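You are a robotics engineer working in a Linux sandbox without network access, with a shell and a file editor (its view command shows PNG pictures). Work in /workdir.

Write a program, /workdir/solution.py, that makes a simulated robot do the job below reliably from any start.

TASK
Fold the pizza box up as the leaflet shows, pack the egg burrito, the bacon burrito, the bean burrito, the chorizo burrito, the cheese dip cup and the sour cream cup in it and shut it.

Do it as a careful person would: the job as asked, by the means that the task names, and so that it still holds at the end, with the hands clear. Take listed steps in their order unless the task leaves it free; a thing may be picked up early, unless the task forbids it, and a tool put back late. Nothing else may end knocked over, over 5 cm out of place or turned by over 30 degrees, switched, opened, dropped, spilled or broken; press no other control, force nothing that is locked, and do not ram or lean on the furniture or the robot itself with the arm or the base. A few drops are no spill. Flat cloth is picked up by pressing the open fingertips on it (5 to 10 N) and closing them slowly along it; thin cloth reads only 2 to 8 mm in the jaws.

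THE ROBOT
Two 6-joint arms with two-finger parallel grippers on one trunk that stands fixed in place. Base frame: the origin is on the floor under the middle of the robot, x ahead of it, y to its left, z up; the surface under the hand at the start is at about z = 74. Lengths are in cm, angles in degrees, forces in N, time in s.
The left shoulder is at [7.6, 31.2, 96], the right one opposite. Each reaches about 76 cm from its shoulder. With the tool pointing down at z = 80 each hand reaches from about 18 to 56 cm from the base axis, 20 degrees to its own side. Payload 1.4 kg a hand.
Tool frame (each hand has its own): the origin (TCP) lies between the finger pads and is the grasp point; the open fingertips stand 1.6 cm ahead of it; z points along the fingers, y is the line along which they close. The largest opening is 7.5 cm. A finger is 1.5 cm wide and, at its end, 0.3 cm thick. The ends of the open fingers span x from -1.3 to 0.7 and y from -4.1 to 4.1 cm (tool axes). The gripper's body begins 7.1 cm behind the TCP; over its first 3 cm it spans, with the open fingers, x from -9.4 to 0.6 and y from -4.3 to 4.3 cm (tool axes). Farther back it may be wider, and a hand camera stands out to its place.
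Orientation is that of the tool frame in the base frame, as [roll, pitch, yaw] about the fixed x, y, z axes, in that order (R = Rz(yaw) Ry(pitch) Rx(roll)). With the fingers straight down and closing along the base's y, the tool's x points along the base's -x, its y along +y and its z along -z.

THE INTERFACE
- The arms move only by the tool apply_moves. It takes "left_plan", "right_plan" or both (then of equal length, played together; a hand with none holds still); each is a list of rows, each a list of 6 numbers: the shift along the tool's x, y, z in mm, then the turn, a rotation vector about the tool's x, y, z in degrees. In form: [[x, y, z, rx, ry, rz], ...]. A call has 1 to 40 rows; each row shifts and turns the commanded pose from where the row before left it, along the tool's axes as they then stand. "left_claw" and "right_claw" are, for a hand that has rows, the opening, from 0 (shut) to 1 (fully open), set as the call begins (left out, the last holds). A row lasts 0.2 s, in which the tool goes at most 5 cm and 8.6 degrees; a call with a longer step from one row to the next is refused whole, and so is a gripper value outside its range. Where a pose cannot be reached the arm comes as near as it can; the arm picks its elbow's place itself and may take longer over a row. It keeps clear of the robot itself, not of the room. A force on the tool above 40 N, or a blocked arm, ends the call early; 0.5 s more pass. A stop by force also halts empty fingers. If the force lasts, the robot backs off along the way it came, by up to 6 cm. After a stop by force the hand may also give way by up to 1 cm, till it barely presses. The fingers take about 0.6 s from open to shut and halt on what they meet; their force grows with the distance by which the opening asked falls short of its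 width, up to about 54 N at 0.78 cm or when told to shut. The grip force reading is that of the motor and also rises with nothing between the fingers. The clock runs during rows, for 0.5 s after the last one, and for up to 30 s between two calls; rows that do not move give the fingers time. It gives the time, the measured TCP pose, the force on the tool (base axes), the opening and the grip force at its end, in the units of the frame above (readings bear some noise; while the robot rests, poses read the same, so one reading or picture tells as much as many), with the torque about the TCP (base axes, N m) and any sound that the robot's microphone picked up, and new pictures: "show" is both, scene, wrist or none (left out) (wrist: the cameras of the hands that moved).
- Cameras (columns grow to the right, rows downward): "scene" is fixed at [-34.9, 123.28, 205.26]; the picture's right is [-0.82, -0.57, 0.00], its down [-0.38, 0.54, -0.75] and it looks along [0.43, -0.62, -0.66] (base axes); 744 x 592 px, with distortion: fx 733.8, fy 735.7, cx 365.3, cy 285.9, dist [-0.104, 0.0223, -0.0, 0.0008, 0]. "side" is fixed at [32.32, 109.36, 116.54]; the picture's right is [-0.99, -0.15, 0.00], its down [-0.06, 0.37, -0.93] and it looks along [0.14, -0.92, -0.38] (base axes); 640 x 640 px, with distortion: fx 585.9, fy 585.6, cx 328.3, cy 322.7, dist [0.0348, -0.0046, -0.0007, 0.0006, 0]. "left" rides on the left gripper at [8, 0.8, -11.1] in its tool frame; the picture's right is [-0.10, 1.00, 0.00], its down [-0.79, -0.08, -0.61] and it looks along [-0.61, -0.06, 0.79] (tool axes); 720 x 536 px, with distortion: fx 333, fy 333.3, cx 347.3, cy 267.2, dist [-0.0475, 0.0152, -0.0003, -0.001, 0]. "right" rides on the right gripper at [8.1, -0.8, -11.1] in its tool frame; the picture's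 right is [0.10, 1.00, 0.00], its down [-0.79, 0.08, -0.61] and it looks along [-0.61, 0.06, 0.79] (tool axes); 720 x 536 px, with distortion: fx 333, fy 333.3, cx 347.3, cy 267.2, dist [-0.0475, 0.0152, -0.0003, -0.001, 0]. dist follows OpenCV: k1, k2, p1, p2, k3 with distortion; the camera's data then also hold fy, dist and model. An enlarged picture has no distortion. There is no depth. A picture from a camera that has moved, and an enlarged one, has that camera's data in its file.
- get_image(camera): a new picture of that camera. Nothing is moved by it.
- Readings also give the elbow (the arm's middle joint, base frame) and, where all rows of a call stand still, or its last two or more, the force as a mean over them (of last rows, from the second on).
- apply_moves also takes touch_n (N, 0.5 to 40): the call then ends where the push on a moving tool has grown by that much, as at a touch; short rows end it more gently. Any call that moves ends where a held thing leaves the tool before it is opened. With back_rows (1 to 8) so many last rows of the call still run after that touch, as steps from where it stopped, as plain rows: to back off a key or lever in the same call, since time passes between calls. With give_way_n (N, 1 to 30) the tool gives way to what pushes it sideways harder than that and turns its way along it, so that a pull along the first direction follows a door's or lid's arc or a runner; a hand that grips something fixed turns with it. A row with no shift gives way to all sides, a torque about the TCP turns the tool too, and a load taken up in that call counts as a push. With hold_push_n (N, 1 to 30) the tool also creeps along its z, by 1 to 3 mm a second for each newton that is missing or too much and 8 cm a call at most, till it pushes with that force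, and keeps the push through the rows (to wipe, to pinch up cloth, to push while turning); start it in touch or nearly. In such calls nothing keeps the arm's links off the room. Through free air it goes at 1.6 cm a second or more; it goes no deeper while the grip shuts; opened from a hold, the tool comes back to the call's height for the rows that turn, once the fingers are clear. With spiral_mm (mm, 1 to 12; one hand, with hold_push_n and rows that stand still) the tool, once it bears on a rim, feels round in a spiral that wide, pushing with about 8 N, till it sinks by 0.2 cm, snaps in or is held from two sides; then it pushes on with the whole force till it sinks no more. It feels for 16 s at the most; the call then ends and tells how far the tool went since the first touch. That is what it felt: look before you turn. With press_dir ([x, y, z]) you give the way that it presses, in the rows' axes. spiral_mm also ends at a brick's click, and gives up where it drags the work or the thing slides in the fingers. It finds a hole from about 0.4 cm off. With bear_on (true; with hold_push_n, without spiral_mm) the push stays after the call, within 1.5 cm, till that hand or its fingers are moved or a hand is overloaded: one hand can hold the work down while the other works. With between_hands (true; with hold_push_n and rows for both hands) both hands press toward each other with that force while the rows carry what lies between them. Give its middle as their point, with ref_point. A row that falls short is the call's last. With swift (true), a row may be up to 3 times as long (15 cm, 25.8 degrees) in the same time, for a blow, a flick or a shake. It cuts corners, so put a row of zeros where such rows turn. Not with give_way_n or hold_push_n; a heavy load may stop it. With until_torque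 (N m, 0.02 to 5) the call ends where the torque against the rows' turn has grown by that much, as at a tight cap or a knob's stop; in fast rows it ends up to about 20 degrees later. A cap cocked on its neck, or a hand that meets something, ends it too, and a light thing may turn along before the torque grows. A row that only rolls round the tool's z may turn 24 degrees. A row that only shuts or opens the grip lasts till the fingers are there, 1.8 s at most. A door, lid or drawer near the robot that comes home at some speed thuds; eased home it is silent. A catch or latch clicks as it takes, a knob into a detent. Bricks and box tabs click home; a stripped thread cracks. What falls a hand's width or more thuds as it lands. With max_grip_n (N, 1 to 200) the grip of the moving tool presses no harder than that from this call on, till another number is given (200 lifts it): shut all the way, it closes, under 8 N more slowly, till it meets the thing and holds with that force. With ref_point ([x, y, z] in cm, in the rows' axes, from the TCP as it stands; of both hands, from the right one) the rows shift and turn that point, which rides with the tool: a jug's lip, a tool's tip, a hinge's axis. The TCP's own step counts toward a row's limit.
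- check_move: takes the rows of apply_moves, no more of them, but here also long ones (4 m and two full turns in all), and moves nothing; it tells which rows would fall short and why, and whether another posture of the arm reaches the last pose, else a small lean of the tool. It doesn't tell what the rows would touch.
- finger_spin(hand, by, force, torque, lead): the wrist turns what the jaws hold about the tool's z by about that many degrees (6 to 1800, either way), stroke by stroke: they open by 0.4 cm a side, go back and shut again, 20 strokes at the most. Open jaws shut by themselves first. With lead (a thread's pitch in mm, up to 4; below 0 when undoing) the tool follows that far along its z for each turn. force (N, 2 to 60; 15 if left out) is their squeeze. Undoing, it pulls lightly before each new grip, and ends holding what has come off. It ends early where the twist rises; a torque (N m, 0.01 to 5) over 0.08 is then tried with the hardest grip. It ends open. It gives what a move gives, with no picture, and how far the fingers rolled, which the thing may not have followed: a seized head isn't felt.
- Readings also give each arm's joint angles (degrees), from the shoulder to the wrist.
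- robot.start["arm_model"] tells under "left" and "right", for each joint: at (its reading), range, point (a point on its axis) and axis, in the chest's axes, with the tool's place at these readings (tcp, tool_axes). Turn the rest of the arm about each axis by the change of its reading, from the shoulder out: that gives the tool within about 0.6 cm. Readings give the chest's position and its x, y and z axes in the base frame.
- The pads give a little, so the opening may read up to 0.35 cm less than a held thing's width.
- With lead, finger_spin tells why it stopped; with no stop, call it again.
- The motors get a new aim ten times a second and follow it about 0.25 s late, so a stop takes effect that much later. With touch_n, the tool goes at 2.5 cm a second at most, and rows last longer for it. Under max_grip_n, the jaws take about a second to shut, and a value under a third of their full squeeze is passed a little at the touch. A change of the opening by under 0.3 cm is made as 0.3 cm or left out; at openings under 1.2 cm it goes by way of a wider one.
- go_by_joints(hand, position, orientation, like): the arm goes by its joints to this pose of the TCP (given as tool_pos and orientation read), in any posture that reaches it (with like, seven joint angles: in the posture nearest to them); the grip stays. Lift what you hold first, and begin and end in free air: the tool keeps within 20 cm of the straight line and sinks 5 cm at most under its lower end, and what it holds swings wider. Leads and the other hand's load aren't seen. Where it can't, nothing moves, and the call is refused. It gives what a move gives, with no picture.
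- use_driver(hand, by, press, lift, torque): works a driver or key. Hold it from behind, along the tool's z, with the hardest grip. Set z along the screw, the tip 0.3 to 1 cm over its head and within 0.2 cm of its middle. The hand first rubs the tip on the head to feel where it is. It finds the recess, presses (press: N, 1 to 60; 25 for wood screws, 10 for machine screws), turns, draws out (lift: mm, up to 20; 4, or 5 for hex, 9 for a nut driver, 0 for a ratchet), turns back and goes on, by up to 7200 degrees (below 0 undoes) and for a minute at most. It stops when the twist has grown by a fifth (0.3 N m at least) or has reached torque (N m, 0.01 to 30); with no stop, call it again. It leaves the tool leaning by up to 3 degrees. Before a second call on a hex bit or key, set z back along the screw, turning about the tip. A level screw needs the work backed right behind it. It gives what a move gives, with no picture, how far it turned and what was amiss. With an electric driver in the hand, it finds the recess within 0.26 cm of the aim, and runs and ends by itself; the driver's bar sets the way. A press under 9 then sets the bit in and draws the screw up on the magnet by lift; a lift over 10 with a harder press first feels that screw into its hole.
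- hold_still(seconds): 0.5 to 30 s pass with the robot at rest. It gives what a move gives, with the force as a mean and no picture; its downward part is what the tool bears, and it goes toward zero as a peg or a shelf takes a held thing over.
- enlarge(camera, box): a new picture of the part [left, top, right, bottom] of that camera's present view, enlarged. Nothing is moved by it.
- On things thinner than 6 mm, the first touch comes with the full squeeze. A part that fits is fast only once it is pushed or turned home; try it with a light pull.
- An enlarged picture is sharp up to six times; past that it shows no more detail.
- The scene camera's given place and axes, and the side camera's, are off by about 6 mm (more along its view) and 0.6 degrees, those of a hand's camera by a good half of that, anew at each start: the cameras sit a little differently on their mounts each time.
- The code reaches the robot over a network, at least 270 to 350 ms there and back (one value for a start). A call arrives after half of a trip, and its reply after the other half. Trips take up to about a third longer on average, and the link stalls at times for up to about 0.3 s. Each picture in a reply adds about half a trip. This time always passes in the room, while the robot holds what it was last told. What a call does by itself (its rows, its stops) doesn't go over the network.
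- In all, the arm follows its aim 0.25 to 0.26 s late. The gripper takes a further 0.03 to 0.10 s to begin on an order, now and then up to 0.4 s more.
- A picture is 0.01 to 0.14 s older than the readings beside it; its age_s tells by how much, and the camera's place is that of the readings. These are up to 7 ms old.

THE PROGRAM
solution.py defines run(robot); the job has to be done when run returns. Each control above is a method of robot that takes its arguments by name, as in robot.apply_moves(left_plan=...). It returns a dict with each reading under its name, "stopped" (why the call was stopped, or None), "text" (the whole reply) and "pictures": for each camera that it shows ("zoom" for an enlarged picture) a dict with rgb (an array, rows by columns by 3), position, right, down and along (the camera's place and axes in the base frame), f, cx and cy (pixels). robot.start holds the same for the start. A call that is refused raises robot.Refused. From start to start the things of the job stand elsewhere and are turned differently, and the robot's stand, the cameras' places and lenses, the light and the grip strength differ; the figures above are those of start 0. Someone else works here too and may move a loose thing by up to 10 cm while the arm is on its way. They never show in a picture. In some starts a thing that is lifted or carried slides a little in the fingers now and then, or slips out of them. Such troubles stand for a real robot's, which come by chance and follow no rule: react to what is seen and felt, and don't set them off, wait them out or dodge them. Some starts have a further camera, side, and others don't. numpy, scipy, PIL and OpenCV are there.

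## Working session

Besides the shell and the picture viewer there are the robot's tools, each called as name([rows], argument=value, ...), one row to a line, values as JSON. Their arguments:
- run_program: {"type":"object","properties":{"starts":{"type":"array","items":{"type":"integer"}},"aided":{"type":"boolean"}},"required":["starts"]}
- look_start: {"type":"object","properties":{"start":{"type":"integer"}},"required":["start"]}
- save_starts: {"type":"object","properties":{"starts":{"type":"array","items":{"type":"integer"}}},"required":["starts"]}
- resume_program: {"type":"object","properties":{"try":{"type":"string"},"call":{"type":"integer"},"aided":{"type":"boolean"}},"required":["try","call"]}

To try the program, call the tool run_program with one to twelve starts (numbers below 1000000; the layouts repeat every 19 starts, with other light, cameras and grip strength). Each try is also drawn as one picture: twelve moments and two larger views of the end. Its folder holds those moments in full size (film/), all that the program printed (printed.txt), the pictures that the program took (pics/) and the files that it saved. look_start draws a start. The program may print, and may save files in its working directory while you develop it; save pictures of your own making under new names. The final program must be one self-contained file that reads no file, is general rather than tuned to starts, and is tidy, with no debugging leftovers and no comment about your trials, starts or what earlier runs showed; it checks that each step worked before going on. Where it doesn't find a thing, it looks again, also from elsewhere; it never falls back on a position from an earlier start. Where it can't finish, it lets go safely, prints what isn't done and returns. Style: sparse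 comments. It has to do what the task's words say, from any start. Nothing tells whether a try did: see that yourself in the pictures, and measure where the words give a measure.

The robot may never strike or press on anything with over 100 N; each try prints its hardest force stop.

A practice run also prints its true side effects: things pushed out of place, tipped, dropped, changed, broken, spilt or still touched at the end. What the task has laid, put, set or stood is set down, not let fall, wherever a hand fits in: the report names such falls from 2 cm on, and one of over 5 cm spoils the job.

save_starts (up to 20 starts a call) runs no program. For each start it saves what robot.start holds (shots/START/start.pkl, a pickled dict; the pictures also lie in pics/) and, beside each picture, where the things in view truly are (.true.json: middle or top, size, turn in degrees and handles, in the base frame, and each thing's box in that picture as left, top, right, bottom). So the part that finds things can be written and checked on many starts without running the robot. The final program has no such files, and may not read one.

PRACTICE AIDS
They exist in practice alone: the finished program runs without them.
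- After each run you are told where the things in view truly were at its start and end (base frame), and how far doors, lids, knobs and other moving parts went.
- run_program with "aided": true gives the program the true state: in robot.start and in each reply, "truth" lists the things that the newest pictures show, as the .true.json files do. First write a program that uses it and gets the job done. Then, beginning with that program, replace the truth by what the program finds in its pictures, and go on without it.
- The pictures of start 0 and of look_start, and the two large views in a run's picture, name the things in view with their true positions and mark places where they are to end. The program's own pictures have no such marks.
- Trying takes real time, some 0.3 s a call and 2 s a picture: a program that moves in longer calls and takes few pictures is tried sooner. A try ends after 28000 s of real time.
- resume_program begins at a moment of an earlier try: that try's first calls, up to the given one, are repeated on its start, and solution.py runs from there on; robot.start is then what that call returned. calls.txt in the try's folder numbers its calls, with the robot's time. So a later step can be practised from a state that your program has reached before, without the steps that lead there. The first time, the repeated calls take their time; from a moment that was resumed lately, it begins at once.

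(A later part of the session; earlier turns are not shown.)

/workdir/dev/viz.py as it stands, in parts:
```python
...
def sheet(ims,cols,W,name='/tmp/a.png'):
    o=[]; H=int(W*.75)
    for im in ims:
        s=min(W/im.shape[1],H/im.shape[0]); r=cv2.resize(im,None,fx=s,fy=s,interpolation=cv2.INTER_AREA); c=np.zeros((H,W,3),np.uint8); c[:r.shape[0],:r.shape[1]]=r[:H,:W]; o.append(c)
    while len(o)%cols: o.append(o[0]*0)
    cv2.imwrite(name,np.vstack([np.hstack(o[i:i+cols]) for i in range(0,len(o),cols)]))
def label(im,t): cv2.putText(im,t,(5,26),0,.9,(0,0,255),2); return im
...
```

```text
truly, at the start (base frame, cm): pizza box middle [37.5, -8.5, 74.1], turned -2.0 degrees; egg burrito middle [23.7, -48.9, 75.8], turned 69.0 degrees; pizza box inside top [37.5, -8.3, 74.3], turned -2.0 degrees; bacon burrito middle [33.8, -44.9, 75.8], turned -94.0 degrees; bean burrito middle [40.6, -39.4, 75.8], turned -94.0 degrees; chorizo burrito middle [55.8, -41.3, 75.8], turned 90.0 degrees; cheese dip cup middle [50.5, 36.0, 75.7], turned -174.0 degrees; sour cream cup middle [40.5, 38.2, 75.7], turned 90.0 degrees; pizza box lid flap middle [38.7, 30.3, 74.1], turned to 0.0 degrees (shut 90.0, open 0.0); pizza box left front ear middle [24.2, -21.3, 74.1], turned to 0.0 degrees (shut 90.0, open 0.0); pizza box inner wall middle [36.9, -28.0, 74.2], turned to -0.0 degrees (shut 90.0, open 0.0); pizza box wall top middle [37.0, -25.0, 74.2], turned to -0.0 degrees (shut 90.0, open 0.0); pizza box front wall middle [37.1, -21.9, 74.2], turned to 0.0 degrees (shut 90.0, open 0.0); pizza box left lid wing middle [26.4, 18.6, 74.1], turned to 0.0 degrees (shut 90.0, open 0.0); pizza box lid middle [38.3, 17.9, 74.1], turned to 0.0 degrees (shut 90.0, open 0.0); pizza box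 left side middle [24.6, -8.1, 74.1], turned to 0.0 degrees (shut 90.0, open 0.0)
truly, at the end (base frame, cm): pizza box middle [38.0, -12.0, 74.1], turned 0.0 degrees; egg burrito middle [34.9, -4.2, 76.1], turned -179.0 degrees; pizza box inside top [38.0, -11.8, 74.3], turned 0.0 degrees; bacon burrito middle [35.1, -8.6, 76.1], turned -1.0 degrees; bean burrito middle [35.0, -12.9, 76.1], turned 178.0 degrees; chorizo burrito middle [34.5, -18.1, 76.1], turned -1.0 degrees; cheese dip cup middle [44.2, -5.9, 76.0], turned -83.0 degrees; sour cream cup middle [44.5, -13.9, 76.0], turned 91.0 degrees; pizza box left front ear middle [30.8, -22.4, 76.9], turned to 89.6 degrees (shut 90.0, open 0.0); pizza box wall top middle [38.0, -22.4, 79.7], turned to 90.4 degrees (shut 90.0, open 0.0); pizza box front wall middle [38.0, -22.7, 76.9], turned to 89.5 degrees (shut 90.0, open 0.0); pizza box inner wall middle [38.0, -22.0, 76.9], turned to 90.0 degrees (shut 90.0, open 0.0); pizza box lid flap middle [38.0, -21.6, 76.7], turned to 84.6 degrees (shut 90.0, open 0.0); pizza box right front ear middle [45.3, -22.4, 76.9], turned to 89.6 degrees (shut 90.0, open 0.0); pizza box left side middle [27.9, -12.0, 76.9], turned to 89.6 degrees (shut 90.0, open 0.0); pizza box left lid wing middle [28.5, -11.6, 77.1], turned to 95.0 degrees (shut 90.0, open 0.0)
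truly, parts that move: pizza box lid flap turns from 90 (shut) to 0 (open) degrees: 0 at the start, 0 to 107.6 on the way, 84.6 at the end; pizza box left front ear turns from 90 (shut) to 0 (open) degrees: 0 at the start, -19 to 147.3 on the way, 89.6 at the end; pizza box inner wall turns from 90 (shut) to 0 (open) degrees: -0 at the start, -0.1 to 121.5 on the way, 90 at the end; pizza box wall top turns from 90 (shut) to 0 (open) degrees: -0 at the start, -0.1 to 90.4 on the way, 90.4 at the end; pizza box front wall turns from 90 (shut) to 0 (open) degrees: 0 at the start, 0 to 95.9 on the way, 89.5 at the end; pizza box left lid wing turns from 90 (shut) to 0 (open) degrees: 0 at the start, 0 to 171.9 on the way, 95 at the end; pizza box lid turns from 90 (shut) to 0 (open) degrees: 0 at the start, -2.3 to 94 on the way, 94 at the end; pizza box left side turns from 90 (shut) to 0 (open) degrees: 0 at the start, 0 to 143.2 on the way, 89.6 at the end

start 2001: the program ran to its end; ended at 1999 s after 753 calls; force stops 0; side effects: none; picture: runs/090_start2001/film.png
truly, at the start (base frame, cm): pizza box middle [29.0, -8.0, 74.1], turned 7.0 degrees; egg burrito middle [17.5, -52.7, 75.8], turned -59.0 degrees; pizza box inside top [29.0, -7.8, 74.3], turned 7.0 degrees; bacon burrito middle [26.5, -43.6, 75.8], turned -90.0 degrees; bean burrito middle [35.0, -46.8, 75.8], turned -120.0 degrees; chorizo burrito middle [50.9, -46.5, 75.8], turned 148.0 degrees; cheese dip cup middle [54.8, 23.5, 75.7], turned 149.0 degrees; sour cream cup middle [50.7, 36.2, 75.7], turned 74.0 degrees; pizza box lid flap middle [24.6, 30.6, 74.1], turned to 0.0 degrees (shut 90.0, open 0.0); pizza box right lid wing middle [37.8, 19.9, 74.1], turned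 to 0.0 degrees (shut 90.0, open 0.0); pizza box lid middle [26.0, 18.2, 74.1], turned to 0.0 degrees (shut 90.0, open 0.0); pizza box left lid wing middle [14.1, 17.2, 74.1], turned to 0.0 degrees (shut 90.0, open 0.0); pizza box right back ear middle [40.3, 6.7, 74.1], turned to 0.0 degrees (shut 90.0, open 0.0); pizza box back wall middle [27.5, 5.4, 74.1], turned to -0.0 degrees (shut 90.0, open 0.0); pizza box inner wall middle [31.2, -27.4, 74.1], turned to -0.0 degrees (shut 90.0, open 0.0); pizza box left back ear middle [14.7, 3.8, 74.1], turned to 0.0 degrees (shut 90.0, open 0.0)
truly, at the end (base frame, cm): pizza box middle [35.6, -8.2, 74.1], turned -4.0 degrees; egg burrito middle [32.8, -0.2, 76.1], turned -3.0 degrees; pizza box inside top [35.6, -8.1, 74.3], turned -4.0 degrees; bacon burrito middle [32.5, -4.6, 76.1], turned -6.0 degrees; bean burrito middle [32.6, -9.0, 76.1], turned 175.0 degrees; chorizo burrito middle [32.0, -14.2, 76.1], turned 176.0 degrees; cheese dip cup middle [41.5, -3.0, 76.0], turned -129.0 degrees; sour cream cup middle [41.5, -9.9, 76.0], turned 113.0 degrees; pizza box wall top middle [34.9, -18.6, 79.7], turned to 90.1 degrees (shut 90.0, open 0.0); pizza box left front ear middle [27.7, -18.0, 76.9], turned to 89.6 degrees (shut 90.0, open 0.0); pizza box front wall middle [34.9, -18.9, 76.9], turned to 89.5 degrees (shut 90.0, open 0.0); pizza box inner wall middle [34.9, -18.2, 76.9], turned to 90.1 degrees (shut 90.0, open 0.0); pizza box lid flap middle [35.0, -17.8, 76.8], turned to 84.9 degrees (shut 90.0, open 0.0); pizza box right front ear middle [42.1, -19.1, 76.9], turned to 89.6 degrees (shut 90.0, open 0.0); pizza box lid middle [35.7, -7.5, 79.4], turned to 93.9 degrees (shut 90.0, open 0.0); pizza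 box left side middle [25.5, -7.5, 76.9], turned to 89.6 degrees (shut 90.0, open 0.0)
truly, parts that move: pizza box lid flap turns from 90 (shut) to 0 (open) degrees: 0 at the start, 0 to 115.7 on the way, 84.9 at the end; pizza box right lid wing turns from 90 (shut) to 0 (open) degrees: 0 at the start, 0 to 172 on the way, 91.6 at the end; pizza box lid turns from 90 (shut) to 0 (open) degrees: 0 at the start, -3.1 to 94 on the way, 93.9 at the end; pizza box left lid wing turns from 90 (shut) to 0 (open) degrees: 0 at the start, 0 to 159.2 on the way, 90.5 at the end; pizza box right back ear turns from 90 (shut) to 0 (open) degrees: 0 at the start, -9.5 to 165.4 on the way, 89.1 at the end; pizza box back wall turns from 90 (shut) to 0 (open) degrees: -0 at the start, -0.9 to 90.5 on the way, 87.9 at the end; pizza box inner wall turns from 90 (shut) to 0 (open) degrees: -0 at the start, -0 to 120.8 on the way, 90.1 at the end; pizza box left back ear turns from 90 (shut) to 0 (open) degrees: 0 at the start, -11.9 to 167.7 on the way, 89.5 at the end

start 2004: the program ran to its end; ended at 2243 s after 823 calls; force stops 1, the hardest at 40 N; side effects: none; picture: runs/090_start2004/film.png
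truly, at the start (base frame, cm): pizza box middle [40.2, 9.0, 74.1], turned 7.0 degrees; egg burrito middle [34.5, -23.3, 75.8], turned 88.0 degrees; pizza box inside top [40.2, 9.2, 74.3], turned 7.0 degrees; bacon burrito middle [40.3, -34.7, 75.8], turned -174.0 degrees; bean burrito middle [53.6, -25.6, 75.8], turned -83.0 degrees; chorizo burrito middle [66.8, -27.0, 75.8], turned 76.0 degrees; cheese dip cup middle [55.1, 55.4, 75.7], turned -165.0 degrees; sour cream cup middle [65.9, 39.5, 75.7], turned 2.0 degrees; pizza box lid flap middle [35.5, 47.5, 74.1], turned to 0.0 degrees (shut 90.0, open 0.0); pizza box left lid wing middle [25.2, 34.1, 74.1], turned to 0.0 degrees (shut 90.0, open 0.0); pizza box lid middle [37.0, 35.2, 74.1], turned to 0.0 degrees (shut 90.0, open 0.0); pizza box right lid wing middle [48.8, 37.0, 74.1], turned to 0.0 degrees (shut 90.0, open 0.0); pizza box left back ear middle [25.8, 20.6, 74.1], turned to 0.0 degrees (shut 90.0, open 0.0); pizza box back wall middle [38.6, 22.4, 74.1], turned to -0.0 degrees (shut 90.0, open 0.0); pizza box right back ear middle [51.4, 23.8, 74.1], turned to 0.0 degrees (shut 90.0, open 0.0); pizza box inner wall middle [42.6, -10.4, 74.1], turned to -0.0 degrees (shut 90.0, open 0.0)
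truly, at the end (base frame, cm): pizza box middle [38.3, -11.8, 74.1], turned 0.0 degrees; egg burrito middle [35.8, -3.9, 76.1], turned -1.0 degrees; pizza box inside top [38.3, -11.6, 74.3], turned 0.0 degrees; bacon burrito middle [35.5, -8.3, 76.1], turned 179.0 degrees; bean burrito middle [35.5, -12.5, 76.1], turned -1.0 degrees; chorizo burrito middle [35.6, -17.2, 76.1], turned 3.0 degrees; cheese dip cup middle [43.9, -5.3, 76.0], turned -162.0 degrees; sour cream cup middle [44.3, -14.0, 76.0], turned -87.0 degrees; pizza box left front ear middle [31.1, -22.2, 76.9], turned to 89.6 degrees (shut 90.0, open 0.0); pizza box wall top middle [38.4, -22.1, 79.7], turned to 89.6 degrees (shut 90.0, open 0.0); pizza box front wall middle [38.4, -22.5, 76.9], turned to 89.5 degrees (shut 90.0, open 0.0); pizza box inner wall middle [38.4, -21.8, 76.9], turned to 90.9 degrees (shut 90.0, open 0.0); pizza box lid flap middle [38.4, -21.4, 76.7], turned to 84.5 degrees (shut 90.0, open 0.0); pizza box right front ear middle [45.6, -22.1, 76.9], turned to 89.6 degrees (shut 90.0, open 0.0); pizza box left side middle [28.1, -11.8, 76.9], turned to 89.6 degrees (shut 90.0, open 0.0); pizza box left lid wing middle [28.8, -11.4, 77.1], turned to 94.0 degrees (shut 90.0, open 0.0)
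truly, parts that move: pizza box lid flap turns from 90 (shut) to 0 (open) degrees: 0 at the start, 0 to 105.4 on the way, 84.5 at the end; pizza box left lid wing turns from 90 (shut) to 0 (open) degrees: 0 at the start, 0 to 172 on the way, 94 at the end; pizza box lid turns from 90 (shut) to 0 (open) degrees: 0 at the start, -2.3 to 94 on the way, 94 at the end; pizza box right lid wing turns from 90 (shut) to 0 (open) degrees: 0 at the start, 0 to 172 on the way, 94.3 at the end; pizza box left back ear turns from 90 (shut) to 0 (open) degrees: 0 at the start, -18.2 to 168 on the way, 90.2 at the end; pizza box back wall turns from 90 (shut) to 0 (open) degrees: -0 at the start, -1.6 to 90.4 on the way, 87.9 at the end; pizza box right back ear turns from 90 (shut) to 0 (open) degrees: 0 at the start, -13.5 to 167 on the way, 90.3 at the end; pizza box inner wall turns from 90 (shut) to 0 (open) degrees: -0 at the start, -0.1 to 122.3 on the way, 90.9 at the end
clearing the table: the egg burrito has moved
```

```bash
cd /workdir; for s in 1997 2005 2003 2004; do echo == $s; grep -v 'apply_moves$\|get_image$' runs/090_start$s/calls.txt | cut -c1-260; tail -1 runs/090_start$s/calls.txt; done; tail -32 runs/090_start1997/calls.txt | cut -c1-200; ls runs/090_start1997/film
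python3 - <<'EOF'
import sys,glob,os,cv2; sys.path.insert(0,'/workdir/dev')
from viz import sheet,label
ims=[]
for d in sorted(glob.glob('/workdir/runs/090_*')):
    f=sorted(glob.glob(d+'/pics/*.png'),key=lambda f:int(os.path.basename(f).split('_')[0]))[-1]
    ims.append(label(cv2.imread(f),os.path.basename(d)))
sheet(ims,4,380)
EOF
```

```text
== 1997
1 1.0 s go_by_joints
2 2.0 s go_by_joints
129 332.1 s go_by_joints
164 413.3 s go_by_joints
184 477.5 s go_by_joints
325 816.2 s go_by_joints
327 826.0 s go_by_joints
431 1122.2 s go_by_joints
638 1645.4 s go_by_joints
686 1748.9 s go_by_joints
739 1889.4 s go_by_joints
741 1896.7 s go_by_joints
747 1919.7 s apply_moves
== 2005
1 1.0 s go_by_joints
2 2.0 s go_by_joints
95 234.0 s go_by_joints
126 299.0 s go_by_joints
145 356.9 s go_by_joints
699 1780.3 s go_by_joints
701 1787.6 s go_by_joints
707 1810.3 s apply_moves
== 2003
1 1.0 s go_by_joints
2 2.0 s go_by_joints
123 308.3 s go_by_joints
129 335.5 s go_by_joints
559 1469.2 s go_by_joints
577 1526.2 s go_by_joints
760 1997.3 s apply_moves
== 2004
1 1.0 s go_by_joints
2 2.1 s go_by_joints
159 421.9 s go_by_joints
165 458.7 s go_by_joints
208 560.5 s go_by_joints
214 581.3 s go_by_joints
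376 1005.8 s go_by_joints
378 1015.9 s go_by_joints
823 2242.7 s apply_moves
716 1823.3 s apply_moves
717 1824.9 s apply_moves
718 1825.3 s get_image
719 1832.0 s apply_moves
720 1838.0 s apply_moves
721 1838.3 s get_image
722 1845.1 s apply_moves
723 1845.4 s get_image
724 1852.6 s apply_moves
725 1855.9 s apply_moves
726 1858.0 s apply_moves
727 1863.6 s apply_moves
728 1868.3 s apply_moves
729 1869.8 s apply_moves
730 1871.0 s apply_moves
731 1872.2 s apply_moves
732 1877.1 s apply_moves
733 1881.5 s apply_moves
734 1882.9 s apply_moves
735 1884.4 s apply_moves
736 1885.6 s apply_moves
737 1887.1 s apply_moves
738 1888.3 s apply_moves
739 1889.4 s go_by_joints
740 1895.7 s apply_moves
741 1896.7 s go_by_joints
742 1901.6 s apply_moves
743 1907.1 s apply_moves
744 1907.4 s get_image
745 1913.0 s apply_moves
746 1913.4 s get_image
747 1919.7 s apply_moves
00_0s.png
01_71s.png
02_117s.png
03_202s.png
04_309s.png
05_480s.png
06_671s.png
07_921s.png
08_1139s.png
09_1406s.png
10_1644s.png
11_1920s.png
```

View /tmp/a.png

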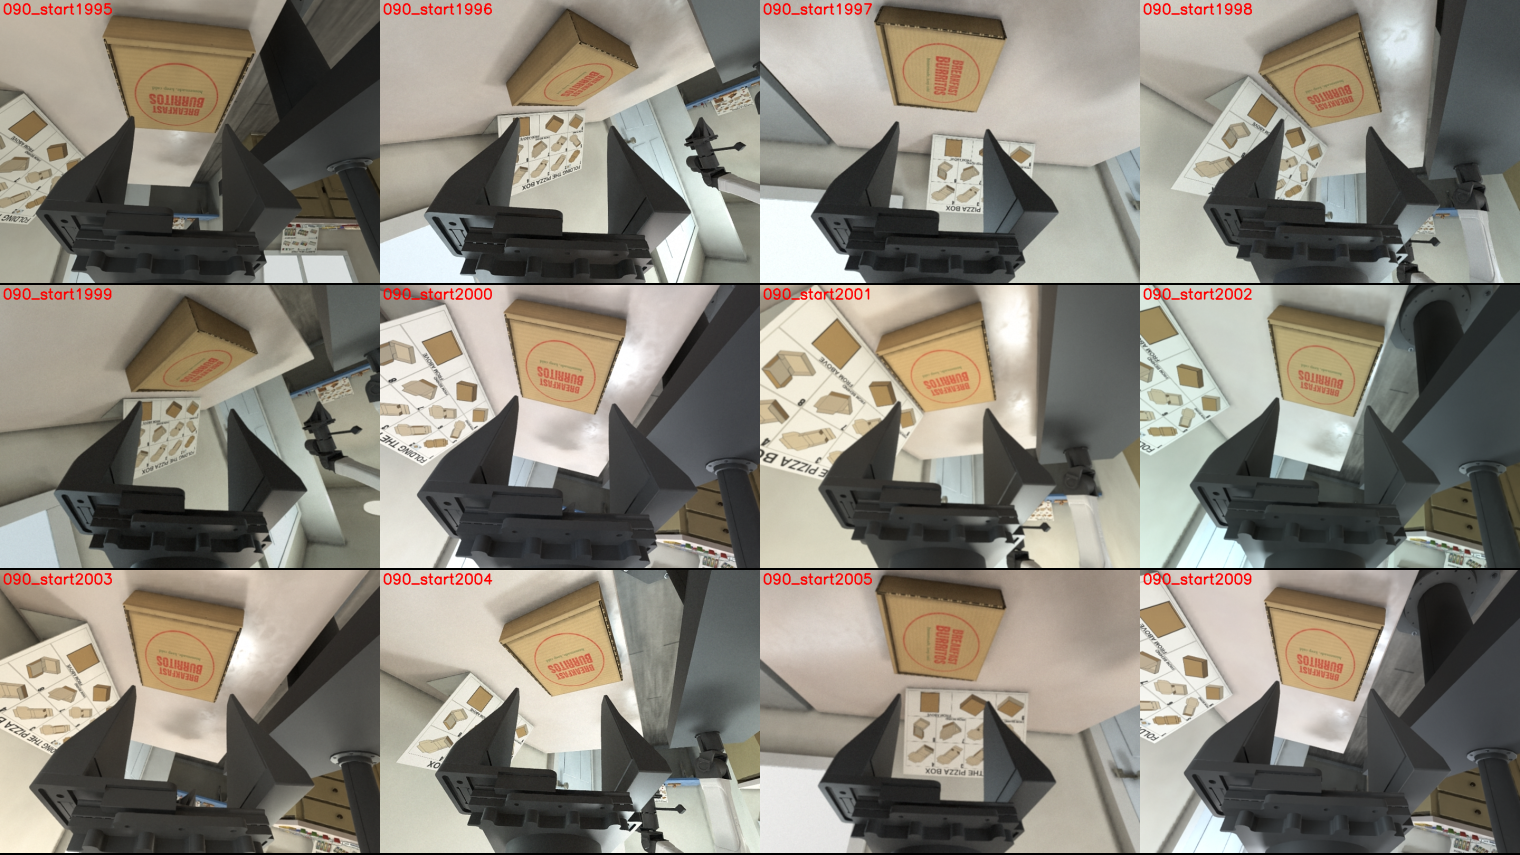

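```bash
cd /workdir; for r in runs/083_* runs/084_*; do grep -A60 'STEP shutting' $r/log.txt | grep 'TXT\|STOP' | sed "s|^|$(basename $r) |" | cut -c1-250; done; echo; for r in runs/084_start2[0-4]; do echo $r; grep -A60 'STEP shutting' $r/log.txt | grep 'shut:\|press_rim\|tuck_flap' | sed 's/ffe=90 //g; s/nfe=90 //g; s/front=90 //g; s/[fn]be=[0-9]* //g; s/[fn]w=[0-9]* //g' | tail -14 | cut -c1-190; done; tail -26 runs/090_start2005/calls.txt | awk '{printf "%s:%.1f %s | ", $1, $2-p, $4; p=$2}'; echo;  tail -26 runs/090_start1999/calls.txt | awk '{printf "%s:%.1f %s | ", $1, $2-p, $4; p=$2}'
```

```text
runs/084_start20
#800 shut:1753 [[ 39.1 -11.    0. ] t0 top=81 back=90 lid=64 flap=58]<logged:121 l tip=[ 3.8  1.6 10.1] F=[-0.3 -0.8 -3.2] w=0.00 g=39
#801 settle:754<tuck_flap:1726 r tip=[  0.1 -14.7   8.4] F=[ 0.6 -0.5  1.8] w=0.00 g=38
#802 settle:759<tuck_flap:1726 r tip=[  0.1 -14.7   8.2] F=[ 0.3 -0.8  3. ] w=0.00 g=39
#803 settle:759<tuck_flap:1726 r tip=[ -0.  -14.8   8.2] F=[ 0.3 -0.9  3.4] w=0.00 g=38
#804 tuck_flap:1727<shut:1754 r tip=[-0.2 -8.9  6.6] F=[0.3 1.7 3.5] w=0.00 g=39
#806 shut:1755 [[ 39.1 -11.    0. ] t0 top=81 inner=99 lid=81 flap=101]<logged:121 l tip=[3.9 1.7 7.4] F=[  0.2  -4.2 -14.1] w=0.00 g=38
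#808 shut:1756 [[ 39.1 -10.9   0. ] t0 top=80 inner=99 lid=93 flap=87]<logged:121 r tip=[  0.2 -11.3   7.7] F=[0.2 0.1 2.1] w=0.00 g=38
#810 shut:1757 [[ 39.1 -10.9   0. ] t0 top=80 inner=99 lid=93 flap=87]<logged:121 l tip=[3.8 1.8 5.1] F=[ -0.8  -0.9 -15.4] w=0.00 g=39
#811 settle:754<shut:1759 r tip=[  0.3 -10.    7.5] F=[ 0.6  1.1 -1.9] w=0.00 g=39
#812 settle:759<shut:1759 r tip=[ 0.1 -9.9  6.9] F=[0.1 0.5 0.2] w=0.00 g=39
#814 shut:1760 [[ 39.1 -10.9   0. ] t0 top=88 inner=91 lid=93 flap=87]<logged:121 r tip=[-0.  -9.9  6.1] F=[ 0.9  0.5 -0.8] w=0.00 g=38
#816 shut:1761 [[ 39.1 -10.9   0. ] t0 top=88 inner=91 back=89 lid=93 fw=88]<logged:121 r tip=[  0.2 -17.6  11.9] F=[ 0.3 -0.7  2.7] w=0.00 g=39
#817 lift_off:1141<shut:1762 l tip=[4.  1.9 5.7] F=[-0.5 -0.9 -2.6] w=0.00 g=38
#818 lift_off:1148<shut:1762 l tip=[ 3.7  2.1 11.1] F=[-0.2 -0.5 -1.5] w=0.00 g=39
runs/084_start21
#805 settle:754<tuck_flap:1726 r tip=[ -0.3 -14.8   8.4] F=[-0.1  0.1 -0.3] w=0.00 g=38
#806 settle:759<tuck_flap:1726 r tip=[  0.1 -14.8   8.3] F=[-0.2 -0.2  0.7] w=0.00 g=38
#807 tuck_flap:1727<shut:1754 r tip=[-0.4 -9.3  6.5] F=[-0.4  2.4  2.9] w=0.00 g=38
#809 shut:1755 [[ 38.6 -10.8   1. ] t0 top=80 inner=100 lid=89 flap=90]<logged:121 l tip=[4.4 1.6 7. ] F=[ -0.9  -3.  -11.9] w=0.00 g=29
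#811 shut:1756 [[ 38.6 -10.8   1. ] t0 top=80 inner=100 lid=93 flap=87]<logged:121 r tip=[ -0.1 -11.4   7.7] F=[0.1 0.3 0.6] w=0.00 g=39
#813 shut:1757 [[ 38.6 -10.8   1. ] t0 top=80 inner=100 lid=93 flap=87]<logged:121 l tip=[4.3 1.7 5.9] F=[ -1.6  -1.3 -15.5] w=0.00 g=30
#814 settle:754<shut:1759 r tip=[  0.1 -10.2   7.4] F=[ 0.3  1.4 -3.5] w=0.00 g=38
#815 settle:759<shut:1759 r tip=[-0.3 -9.8  6.7] F=[-0.2  0.3  0. ] w=0.00 g=38
#816 settle:759<shut:1759 r tip=[-0.  -9.8  6.7] F=[-0.2  0.1  0.9] w=0.00 g=38
#817 settle:759<shut:1759 r tip=[ 0.  -9.8  7. ] F=[-0.   0.2  0.8] w=0.00 g=38
#819 shut:1760 [[ 38.6 -10.8   1. ] t0 top=87 inner=92 lid=93 flap=87]<logged:121 r tip=[-0.6 -9.9  5.8] F=[ 0.5  0.2 -0.6] w=0.00 g=38
#821 shut:1761 [[ 38.6 -10.8   1. ] t0 top=87 inner=92 back=89 lid=93 fw=89]<logged:121 r tip=[ -0.2 -17.9  11.8] F=[-0.1 -0.   0.9] w=0.00 g=38
#822 lift_off:1141<shut:1762 l tip=[4.6 1.5 6.4] F=[-0.1 -0.7 -2. ] w=0.00 g=30
#823 lift_off:1148<shut:1762 l tip=[ 4.3  1.7 11.9] F=[ 0.  -0.4 -1.3] w=0.00 g=30
runs/084_start23
#704 settle:754<tuck_flap:1726 r tip=[  0.1 -14.9   8.1] F=[-0.4 -0.5  2. ] w=0.00 g=37
#705 settle:759<tuck_flap:1726 r tip=[  0.1 -14.9   8.1] F=[-0.5 -0.7  2.9] w=0.00 g=37
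#706 settle:759<tuck_flap:1726 r tip=[ -0.1 -14.8   8.4] F=[-0.4 -0.5  2. ] w=0.00 g=37
#707 tuck_flap:1727<shut:1754 r tip=[-0.2 -9.2  6.4] F=[-0.6  2.   3.4] w=0.00 g=36
#709 shut:1755 [[ 39.1 -10.5   2. ] t0 top=81 inner=98 lid=85 flap=98]<logged:121 l tip=[4.2 1.5 7.5] F=[ -0.2  -3.5 -13.6] w=0.00 g=37
#711 shut:1756 [[ 39.1 -10.4   2. ] t0 top=81 inner=98 lid=93 flap=87]<logged:121 r tip=[  0.3 -11.6   7.8] F=[-0.1  0.7 -0. ] w=0.00 g=37
#713 shut:1757 [[ 39.1 -10.4   2. ] t0 top=81 inner=98 lid=92 flap=88]<logged:121 l tip=[4.  1.6 5.7] F=[ -1.3  -0.8 -15.8] w=0.00 g=36
#714 settle:754<shut:1759 r tip=[  0.6 -10.3   7.5] F=[ 0.1  1.5 -3.3] w=0.00 g=37
#715 settle:759<shut:1759 r tip=[ 0.  -9.7  6.9] F=[-0.1  0.4 -0.6] w=0.00 g=37
#716 settle:759<shut:1759 r tip=[-0.  -9.7  6.9] F=[-0.2  0.2  0.1] w=0.00 g=38
#718 shut:1760 [[ 39.1 -10.4   2. ] t0 top=90 inner=89 lid=92 flap=88]<logged:121 r tip=[-0.4 -9.8  5.9] F=[ 0.7  0.1 -1.3] w=0.00 g=37
#720 shut:1761 [[ 39.1 -10.4   2. ] t0 top=90 inner=89 back=90 lid=92 fw=90]<logged:121 r tip=[ -0.1 -17.7  11.8] F=[-0.3 -0.5  0.4] w=0.00 g=37
#721 lift_off:1141<shut:1762 l tip=[4.3 1.3 6.1] F=[-0.1  0.  -1.3] w=0.00 g=37
#722 lift_off:1148<shut:1762 l tip=[ 4.   1.7 11.4] F=[-0.4  0.4 -1. ] w=0.00 g=37
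runs/084_start24
#777 settle:759<tuck_flap:1726 r tip=[ -0.1 -14.7   8.4] F=[ 0.2 -0.7  0.3] w=0.00 g=39
#778 settle:759<tuck_flap:1726 r tip=[ -0.1 -14.7   8.3] F=[ 0.1 -0.8  0.7] w=0.00 g=39
#779 tuck_flap:1727<shut:1754 r tip=[-0.2 -9.1  6.7] F=[0.1 2.5 2.8] w=0.00 g=40
#781 shut:1755 [[ 37.7 -12.3  -2. ] t0 top=82 inner=97 lid=82 flap=99]<logged:121 l tip=[4.  1.6 7.5] F=[  0.8  -5.2 -13.6] w=0.00 g=34
#783 shut:1756 [[ 37.7 -12.3  -2. ] t0 top=82 inner=98 lid=93 flap=87]<logged:121 r tip=[  0.2 -11.3   8.1] F=[ 0.3  0.5 -0.7] w=0.00 g=39
#785 shut:1757 [[ 37.7 -12.3  -2. ] t0 top=82 inner=98 lid=93 flap=87]<logged:121 l tip=[4.  1.7 5.4] F=[ -0.3  -1.9 -15.4] w=0.00 g=33
#786 settle:754<shut:1759 r tip=[  0.3 -10.1   7.7] F=[ 0.3  1.3 -4.2] w=0.00 g=40
#787 settle:759<shut:1759 r tip=[-0.2 -9.7  6.7] F=[ 0.   0.4 -0.1] w=0.00 g=39
#788 settle:759<shut:1759 r tip=[-0.2 -9.8  6.8] F=[0.1 0.3 0.2] w=0.00 g=40
#789 settle:759<shut:1759 r tip=[ 0.1 -9.9  7. ] F=[0.  0.4 0.1] w=0.00 g=39
#791 shut:1760 [[ 37.6 -12.3  -2. ] t0 top=88 inner=92 lid=93 flap=87]<logged:121 r tip=[-0.2 -9.7  6. ] F=[ 0.4 -0.  -1. ] w=0.00 g=39
#793 shut:1761 [[ 37.6 -12.3  -2. ] t0 top=88 inner=92 back=89 lid=93 flap=87]<logged:121 r tip=[  0.2 -17.6  12.4] F=[ 0.3 -0.1 -1. ] w=0.00 g=40
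#794 lift_off:1141<shut:1762 l tip=[4.3 1.6 6.2] F=[-0.3 -0.7 -2.1] w=0.00 g=33
#795 lift_off:1148<shut:1762 l tip=[ 3.9  1.9 11.1] F=[ 0.2 -0.6 -0.6] w=0.00 g=34
682:1736.1 apply_moves | 683:0.3 get_image | 684:7.5 apply_moves | 685:3.3 apply_moves | 686:2.0 apply_moves | 687:5.6 apply_moves | 688:4.7 apply_moves | 689:1.4 apply_moves | 690:1.2 apply_moves | 691:1.2 apply_moves | 692:4.9 apply_moves | 693:4.5 apply_moves | 694:1.2 apply_moves | 695:1.4 apply_moves | 696:1.2 apply_moves | 697:1.5 apply_moves | 698:1.3 apply_moves | 699:1.0 go_by_joints | 700:6.3 apply_moves | 701:1.0 go_by_joints | 702:4.9 apply_moves | 703:5.5 apply_moves | 704:0.3 get_image | 705:5.6 apply_moves | 706:0.3 get_image | 707:6.1 apply_moves | 
711:1835.2 apply_moves | 712:5.6 apply_moves | 713:4.7 apply_moves | 714:1.4 apply_moves | 715:1.3 apply_moves | 716:1.4 apply_moves | 717:1.2 apply_moves | 718:4.8 apply_moves | 719:4.5 apply_moves | 720:1.4 apply_moves | 721:1.7 apply_moves | 722:1.4 apply_moves | 723:1.4 apply_moves | 724:1.7 apply_moves | 725:6.3 apply_moves | 726:1.6 apply_moves | 727:1.2 apply_moves | 728:3.9 apply_moves | 729:1.6 apply_moves | 730:4.3 apply_moves | 731:0.4 get_image | 732:2.9 apply_moves | 733:0.4 get_image | 734:5.9 apply_moves | 735:0.4 get_image | 736:5.4 apply_moves | 
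```

```bash
cd /workdir && cmp solution.py dev/final_090.py && cmp dev/core.py dev/final_090.py && echo same && cat dev/src/8_lid.py
```

```text
same
# ---------------------------------------------------------------- folding the lid

COVER = np.column_stack(grid(np.linspace(-7, 7, 21), np.linspace(-7, 7, 21), [5.8]))


class Lid(Tray):
    """The leaflet's steps for the back wall, the lid, its wings and its flap."""

    @property
    def slope(self):
        return self.angle('back') + self.angle('lid')

    def bring(self, spots, merit):
        """Take the front wall, unless it is held already, and bear down on it where merit(the holder's poses) is best."""
        holder = self.right
        if not .3 < holder.opening < 2:
            self.park(self.left)
            self.grip_wall(holder, self.wall_way(holder, ['front'], (2, 0, 4, -3), (), []))
        for _ in range(2):
            grip = inverse(self.box) @ holder.pose
            spot = self.best_spot(spots, lambda: min(1.5, merit([self.box @ grip]), 10 * self.own_room(holder, self.box @ grip, 1., [])[0]))
            self.carry(holder, spot, 8)
            self.inspect(self.left, *(('back',) if self.slope > 4 else BACK_EARS))
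            if merit(None) > -20:
                break

    def squeeze_way(self, arm, ear, others=None):
        """The way of an open hand that runs along the side wall and takes the ear with it."""
        side = -1 if ear == BACK_EARS[0] else 1
        points = np.array([(9.65, 13.8, 9), (9.65, 13.8, 2.7), (9.65, 8.2, 2.7), (9.85, 7.3, 2.7)]) * [side, 1, 1]
        heading, lean = grid((-90, 90), range(-28, 29, 7))
        R = upright(heading) @ turn(V, lean)
        edges = spin(R[:, None], SHUT_FINGERS * [1, 0, 1] - TIP)
        lead = np.where(edges[..., 2] < 2.8, edges[..., 1], 0).min(1)
        ways = self.box @ touch(points - lead[:, None, None] * V, R[:, None])
        best, score = self.choose(arm, ways, abs(lean) * .05, others=others, opening=7., skip=[ear, PANELS[ear][0]])
        return score, ways[best]

    def squeeze_ear(self, arm, ear):
        """Press a folded back ear nearly flat against its side wall, so that it springs back clear of the back wall."""
        way = self.viable(arm, self.squeeze_way(arm, ear))
        self.travel(arm, way[0], 7.)
        way = self.aim(arm, way)
        self.move(arm, way[1], 4)
        pushes = arm.pushing(way[2:4], self.box[:3, 1] * -1.5)
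        self.move(arm, pushes[0], 8)
        self.move(arm, pushes[1], 4, 4.5)
        self.move(arm, way[3], 6, 1.2)
        self.move(arm, way[[3, 2, 1]], (3, 2, 4), 7.)
        self.move(arm, way[0], 3)
        self.expect(ear, 88)

    def back_ear(self, ear):
        arm = self.left
        spots = np.vstack([self.spot, near_spots(FLAT_SPOT, (0, -2.5, 2.5), (0, 4, -4, 7), (0, 8, -8))])
        self.bring(spots, lambda held: min(way(arm, ear, held)[0] for way in (self.pinch_way, self.squeeze_way)))
        if self.angle(ear) < 60:
            self.pinch_fold(arm, ear)
        self.squeeze_ear(arm, ear)
        self.inspect(arm, ear)

    def lid_way(self, slopes, radius):
        """Ways of a shut hand that pushes the lid from behind, while the lid stands at these slopes."""
        slopes = np.array(slopes, float)
        angles = np.tile(self.angles, (len(slopes), 1))
        angles[:, NAMES.index('back')] = np.minimum(slopes * .85, 90)
        angles[:, NAMES.index('lid')] = slopes - angles[:, NAMES.index('back')]
        frames = self.box @ panel_frames(angles)[:, NAMES.index('lid')]
        u, swing, roll, least = grid((0, -4, 4), range(-45, 46, 15), range(0, 360, 15), (25, 35, 45))
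        drop = np.clip(slopes - 90, least[:, None], 55)
        R = rot(self.box) @ turn(UP, swing[:, None]) @ turn(U, drop - 90) @ turn(UP, roll[:, None]) @ DOWN
        ways = touch(at(frames, u[:, None, None] * U + np.multiply.outer(radius, V) - UP * .5), R)
        return ways, abs(swing) * .015 + abs(u) * .1 + least * .02 + 2 * abs(R[:, 0, 2, 0]), frames[:, :3, 2]

    def raise_way(self, arm):
        ways, cost, normals = self.lid_way(np.linspace(12, 95, 7), 22.5 if self.angle('flap') < 20 else 18.3)
        ways = np.concatenate([pose(self.box[:3, 1] * 7 + UP) @ ways[:, :1], ways], 1)
        best, score = self.choose(arm, ways, cost, others=[], skip=LID)
        return score, ways[best], normals

    def raise_lid(self):
        """Tip the box to get a finger under the lid, and stand the back wall up with it."""
        arm, holder = self.left, self.right
        self.bring(near_spots(TRAY_SPOT, (0, -2.5, 2.5), (0, -3, 3), (0, 8)), lambda held: self.raise_way(arm)[0])
        *plan, normals = self.raise_way(arm)
        way, grip = self.viable(arm, plan), holder.pose
        tilted = self.box @ pose(V * -10.8, turn(U, 16 - min(self.slope, 8))) @ pose(V * 10.8) @ inverse(self.box) @ grip
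        self.travel(arm, way[0], 0)
        self.move(holder, [grip, blend(grip, tilted, .5), tilted], 4)
        self.move(arm, way[1], 6)
        self.move(holder, [blend(grip, tilted, .5), grip, holder.pushing(grip, -UP * 8)], 4)
        self.move(arm, arm.pushing(way[2:], normals[1:]), 3)
        self.move(arm, way[-2::-1], 2)
        self.expect('back', 18)
        self.expect('lid', 2)
        self.inspect(arm, 'back')

    def lid_edge(self, panel):
        """Crease a wing or the flap while the other hand holds the front wall. A lid that has sunk leaves no room for a finger."""
        arm = self.left
        if self.slope < (12 if self.misses else 6):
            self.raise_lid()
        self.bring(near_spots(TRAY_SPOT, (0, -3, 3), (0, -4), (0, -4, 4, -8, 8, -12, 12)), lambda held: self.pinch_way(arm, panel, held)[0])
        self.pinch_fold(arm, panel)
        self.inspect(arm, panel)

    def rocked(self, degrees):
        """The box's place once the tray has tipped back about its rear crease."""
        tipped = self.box @ pose(V * 10.66, turn(U, -degrees)) @ pose(V * -10.66)
        return np.array([*pos(tipped), self.place[3] - degrees, *self.place[4:]])

    def lid_press_way(self, holder, wings):
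        """The way of a shut hand that presses the lid flat on the table, clear of the hand at the wings."""
        place = self.place
        frames = np.array([box_pose(self.rocked(self.slope * share)) for share in np.linspace(0, 1, 5)])
        frames = frames @ panel_frames(self.angles)[NAMES.index('lid')]
        self.place = self.rocked(self.slope)
        sweeps = [self.sweep_way(self.other(holder), wing, []) for wing in wings]
        R, lean = stances((0, 12, 24, 36, 45))
        u, s = grid((0, -2, 2), (9, 6, 3))
        spots = at(frames, np.column_stack([u, s, u * 0 + .2])[:, None])
        spots = np.concatenate([spots[:, :1] + UP * 4, spots], 1)
        ways = touch(spots[:, None], R[:, None]).reshape(-1, 6, 4, 4)
        best, score = self.choose(holder, ways[:, [0, -1]], (lean * .02 + (9 - s[:, None]) * .2).ravel(), np.outer([0, -22], UP),
                                  others=[T for sweep in sweeps for T in sweep[1][1::3]], skip=['lid'])
        self.place = place
        return min(score, *(sweep[0] for sweep in sweeps)), ways[best]

    def square_wings(self, wings):
        arm, holder = self.left, self.right
        if self.lid_press_way(holder, wings)[0] < -2:
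            wings = wings[:1]
        self.arrange(lambda: self.lid_press_way(holder, wings)[0], near_spots(TRAY_SPOT, (0, -2, 2, -4), (0, 3), (0, 6, -6, 12)))
        way = self.viable(holder, self.lid_press_way(holder, wings))
        self.park(arm)
        self.travel(holder, way[0], 0)
        self.move(holder, [*way[1:], holder.pushing(way[-1], -UP * 22)], 3)
        self.place = self.rocked(self.slope)
        for wing in wings:
            self.overfold(arm, wing)
        self.park(arm)
        self.move(holder, way[::-1], 2)
        self.place = place_of(self.rocked(self.place[3])[[0, 1, 5]])
        self.park(holder)
        self.inspect(arm, 'back', *WINGS)

    def tuck_way(self):
        """Ways of a shut hand whose flat side pushes the flap's edge in behind the front wall."""
        u, swing, lean = grid((0, 3, -3, 5, -5), (0, -12, 12), range(-30, 31, 10))
        R = rot(self.box) @ turn(V, lean) @ upright(90 + swing)
        points = u[:, None, None] * U + [(0, -17, 12), (0, -14, 8.4), (0, -12.3, 7.9), (0, -11.2, 7.3), (0, -10.1, 7.), (0, -9.3, 6.9)]
        return touch(at(self.box, points), R[:, None], (.55, 0, 1.6)), abs(u) * .1 + abs(swing) * .05 + abs(lean) * .03

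    def tuck_flap(self, arm, way):
        """Push the flap in; a finger that the front wall stops comes again higher up."""
        inward = self.box[:3, 1]
        for higher in (0, .7, 1.4):
            self.settle(arm, pose(UP * higher) @ way[1])
            self.move(arm, arm.pushing(pose(UP * higher) @ way[2:], np.outer((.5, 2, 3.5, 5), inward)), 5)
            if (pos(way[-1]) - pos(arm.pose)) @ inward < .2:
                return

    def press_rim(self, arm, tuck):
        """Press the front wall's top home, inner edge first, since holding the box by it draws its tabs up."""
        rim = touch(at(tuck[-2], TIP) + self.box[:3, 1] * 1.1 - UP * 1.2, turn(self.box[:3, 0], -6) @ rot(tuck[-2]))
        self.settle(arm, pose(UP * 1.2) @ rim)
        self.move(arm, arm.pushing(np.array([rim] * 3), np.outer((-8, -25, 0), UP)), 5)
        self.move(arm, tuck[0], 3)

    def shut(self):
        """Swing the lid over with one hand, tuck the flap in with the other, and press the lid and the front wall home."""
        arm, tucker = self.left, self.right
        self.park(arm)
        self.inspect(tucker)
        slopes = np.array([22, 35, 50, 70, 90, 110, 130, 150, 158, 170, 180.])
        slopes = np.r_[max(self.slope - 7 - self.slope / 10, 4), np.maximum(slopes, min(self.slope, 150))]
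        radii = np.interp(slopes, (22, 50, 90, 130, 150), (18.3, 17.5, 15, 11, 10))
        tucks, cost = self.tuck_way()
        tuck = tucks[self.pick_way(tucker, tucks, cost, skip=NAMES, others=[])]
        ways, cost, normals = self.lid_way(slopes, radii)
        ways = np.concatenate([pose(self.box[:3, 1] * 6 + UP * 2) @ ways[:, :1], ways], 1)
        apart = self.own_room(arm, ways[:, -3:], 0, [tuck[-1]])[0].min(1)
        way = ways[self.pick_way(arm, ways, cost - np.minimum(apart, 1) * 3, others=[], skip=LID)]
        loaded = arm.pushing(way[1:], normals * (22 / radii)[:, None])
        self.park(tucker)
        self.travel(arm, way[0], 0)
        self.move(arm, way[1], 6)
        self.move(arm, loaded[1:9], 3)
        self.expect('back', 90)
        self.expect('lid', 60)
        self.travel(tucker, tuck[0], 0)
        self.move(arm, loaded[9], 3)
        self.tuck_flap(tucker, tuck)
        self.move(arm, arm.pushing(way[[11, 11, 12]], normals[[10, 10, 11]] * np.array([[6], [9], [9]])), 6)
        self.move(tucker, pose(UP * .8 - self.box[:3, 1] * .3) @ tuck[-2], 3)
        self.move(arm, arm.pushing(way[-1], normals[-1] * 15), 4)
        self.move(tucker, tuck[0], 3)
        self.lift_off(arm)
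        self.expect('lid', 90)
        self.expect('flap', 90)
        self.park(arm)
        self.press_rim(tucker, tuck)
        self.check_lid(tucker)

    def check_lid(self, arm):
        """A lid that has sprung back leaves the tray's outline as it was, but the food in sight."""
        if (self.overlook(arm, ['lid'], []).card(at(self.box, COVER)) > .5).mean() < .7:
            for panel in ('back', 'lid', 'flap'):
                self.expect(panel, at_rest(95))
            self.inspect(arm, 'back', 'lid', 'flap')
        else:
            self.inspect(arm, 'lid', 'flap')
```

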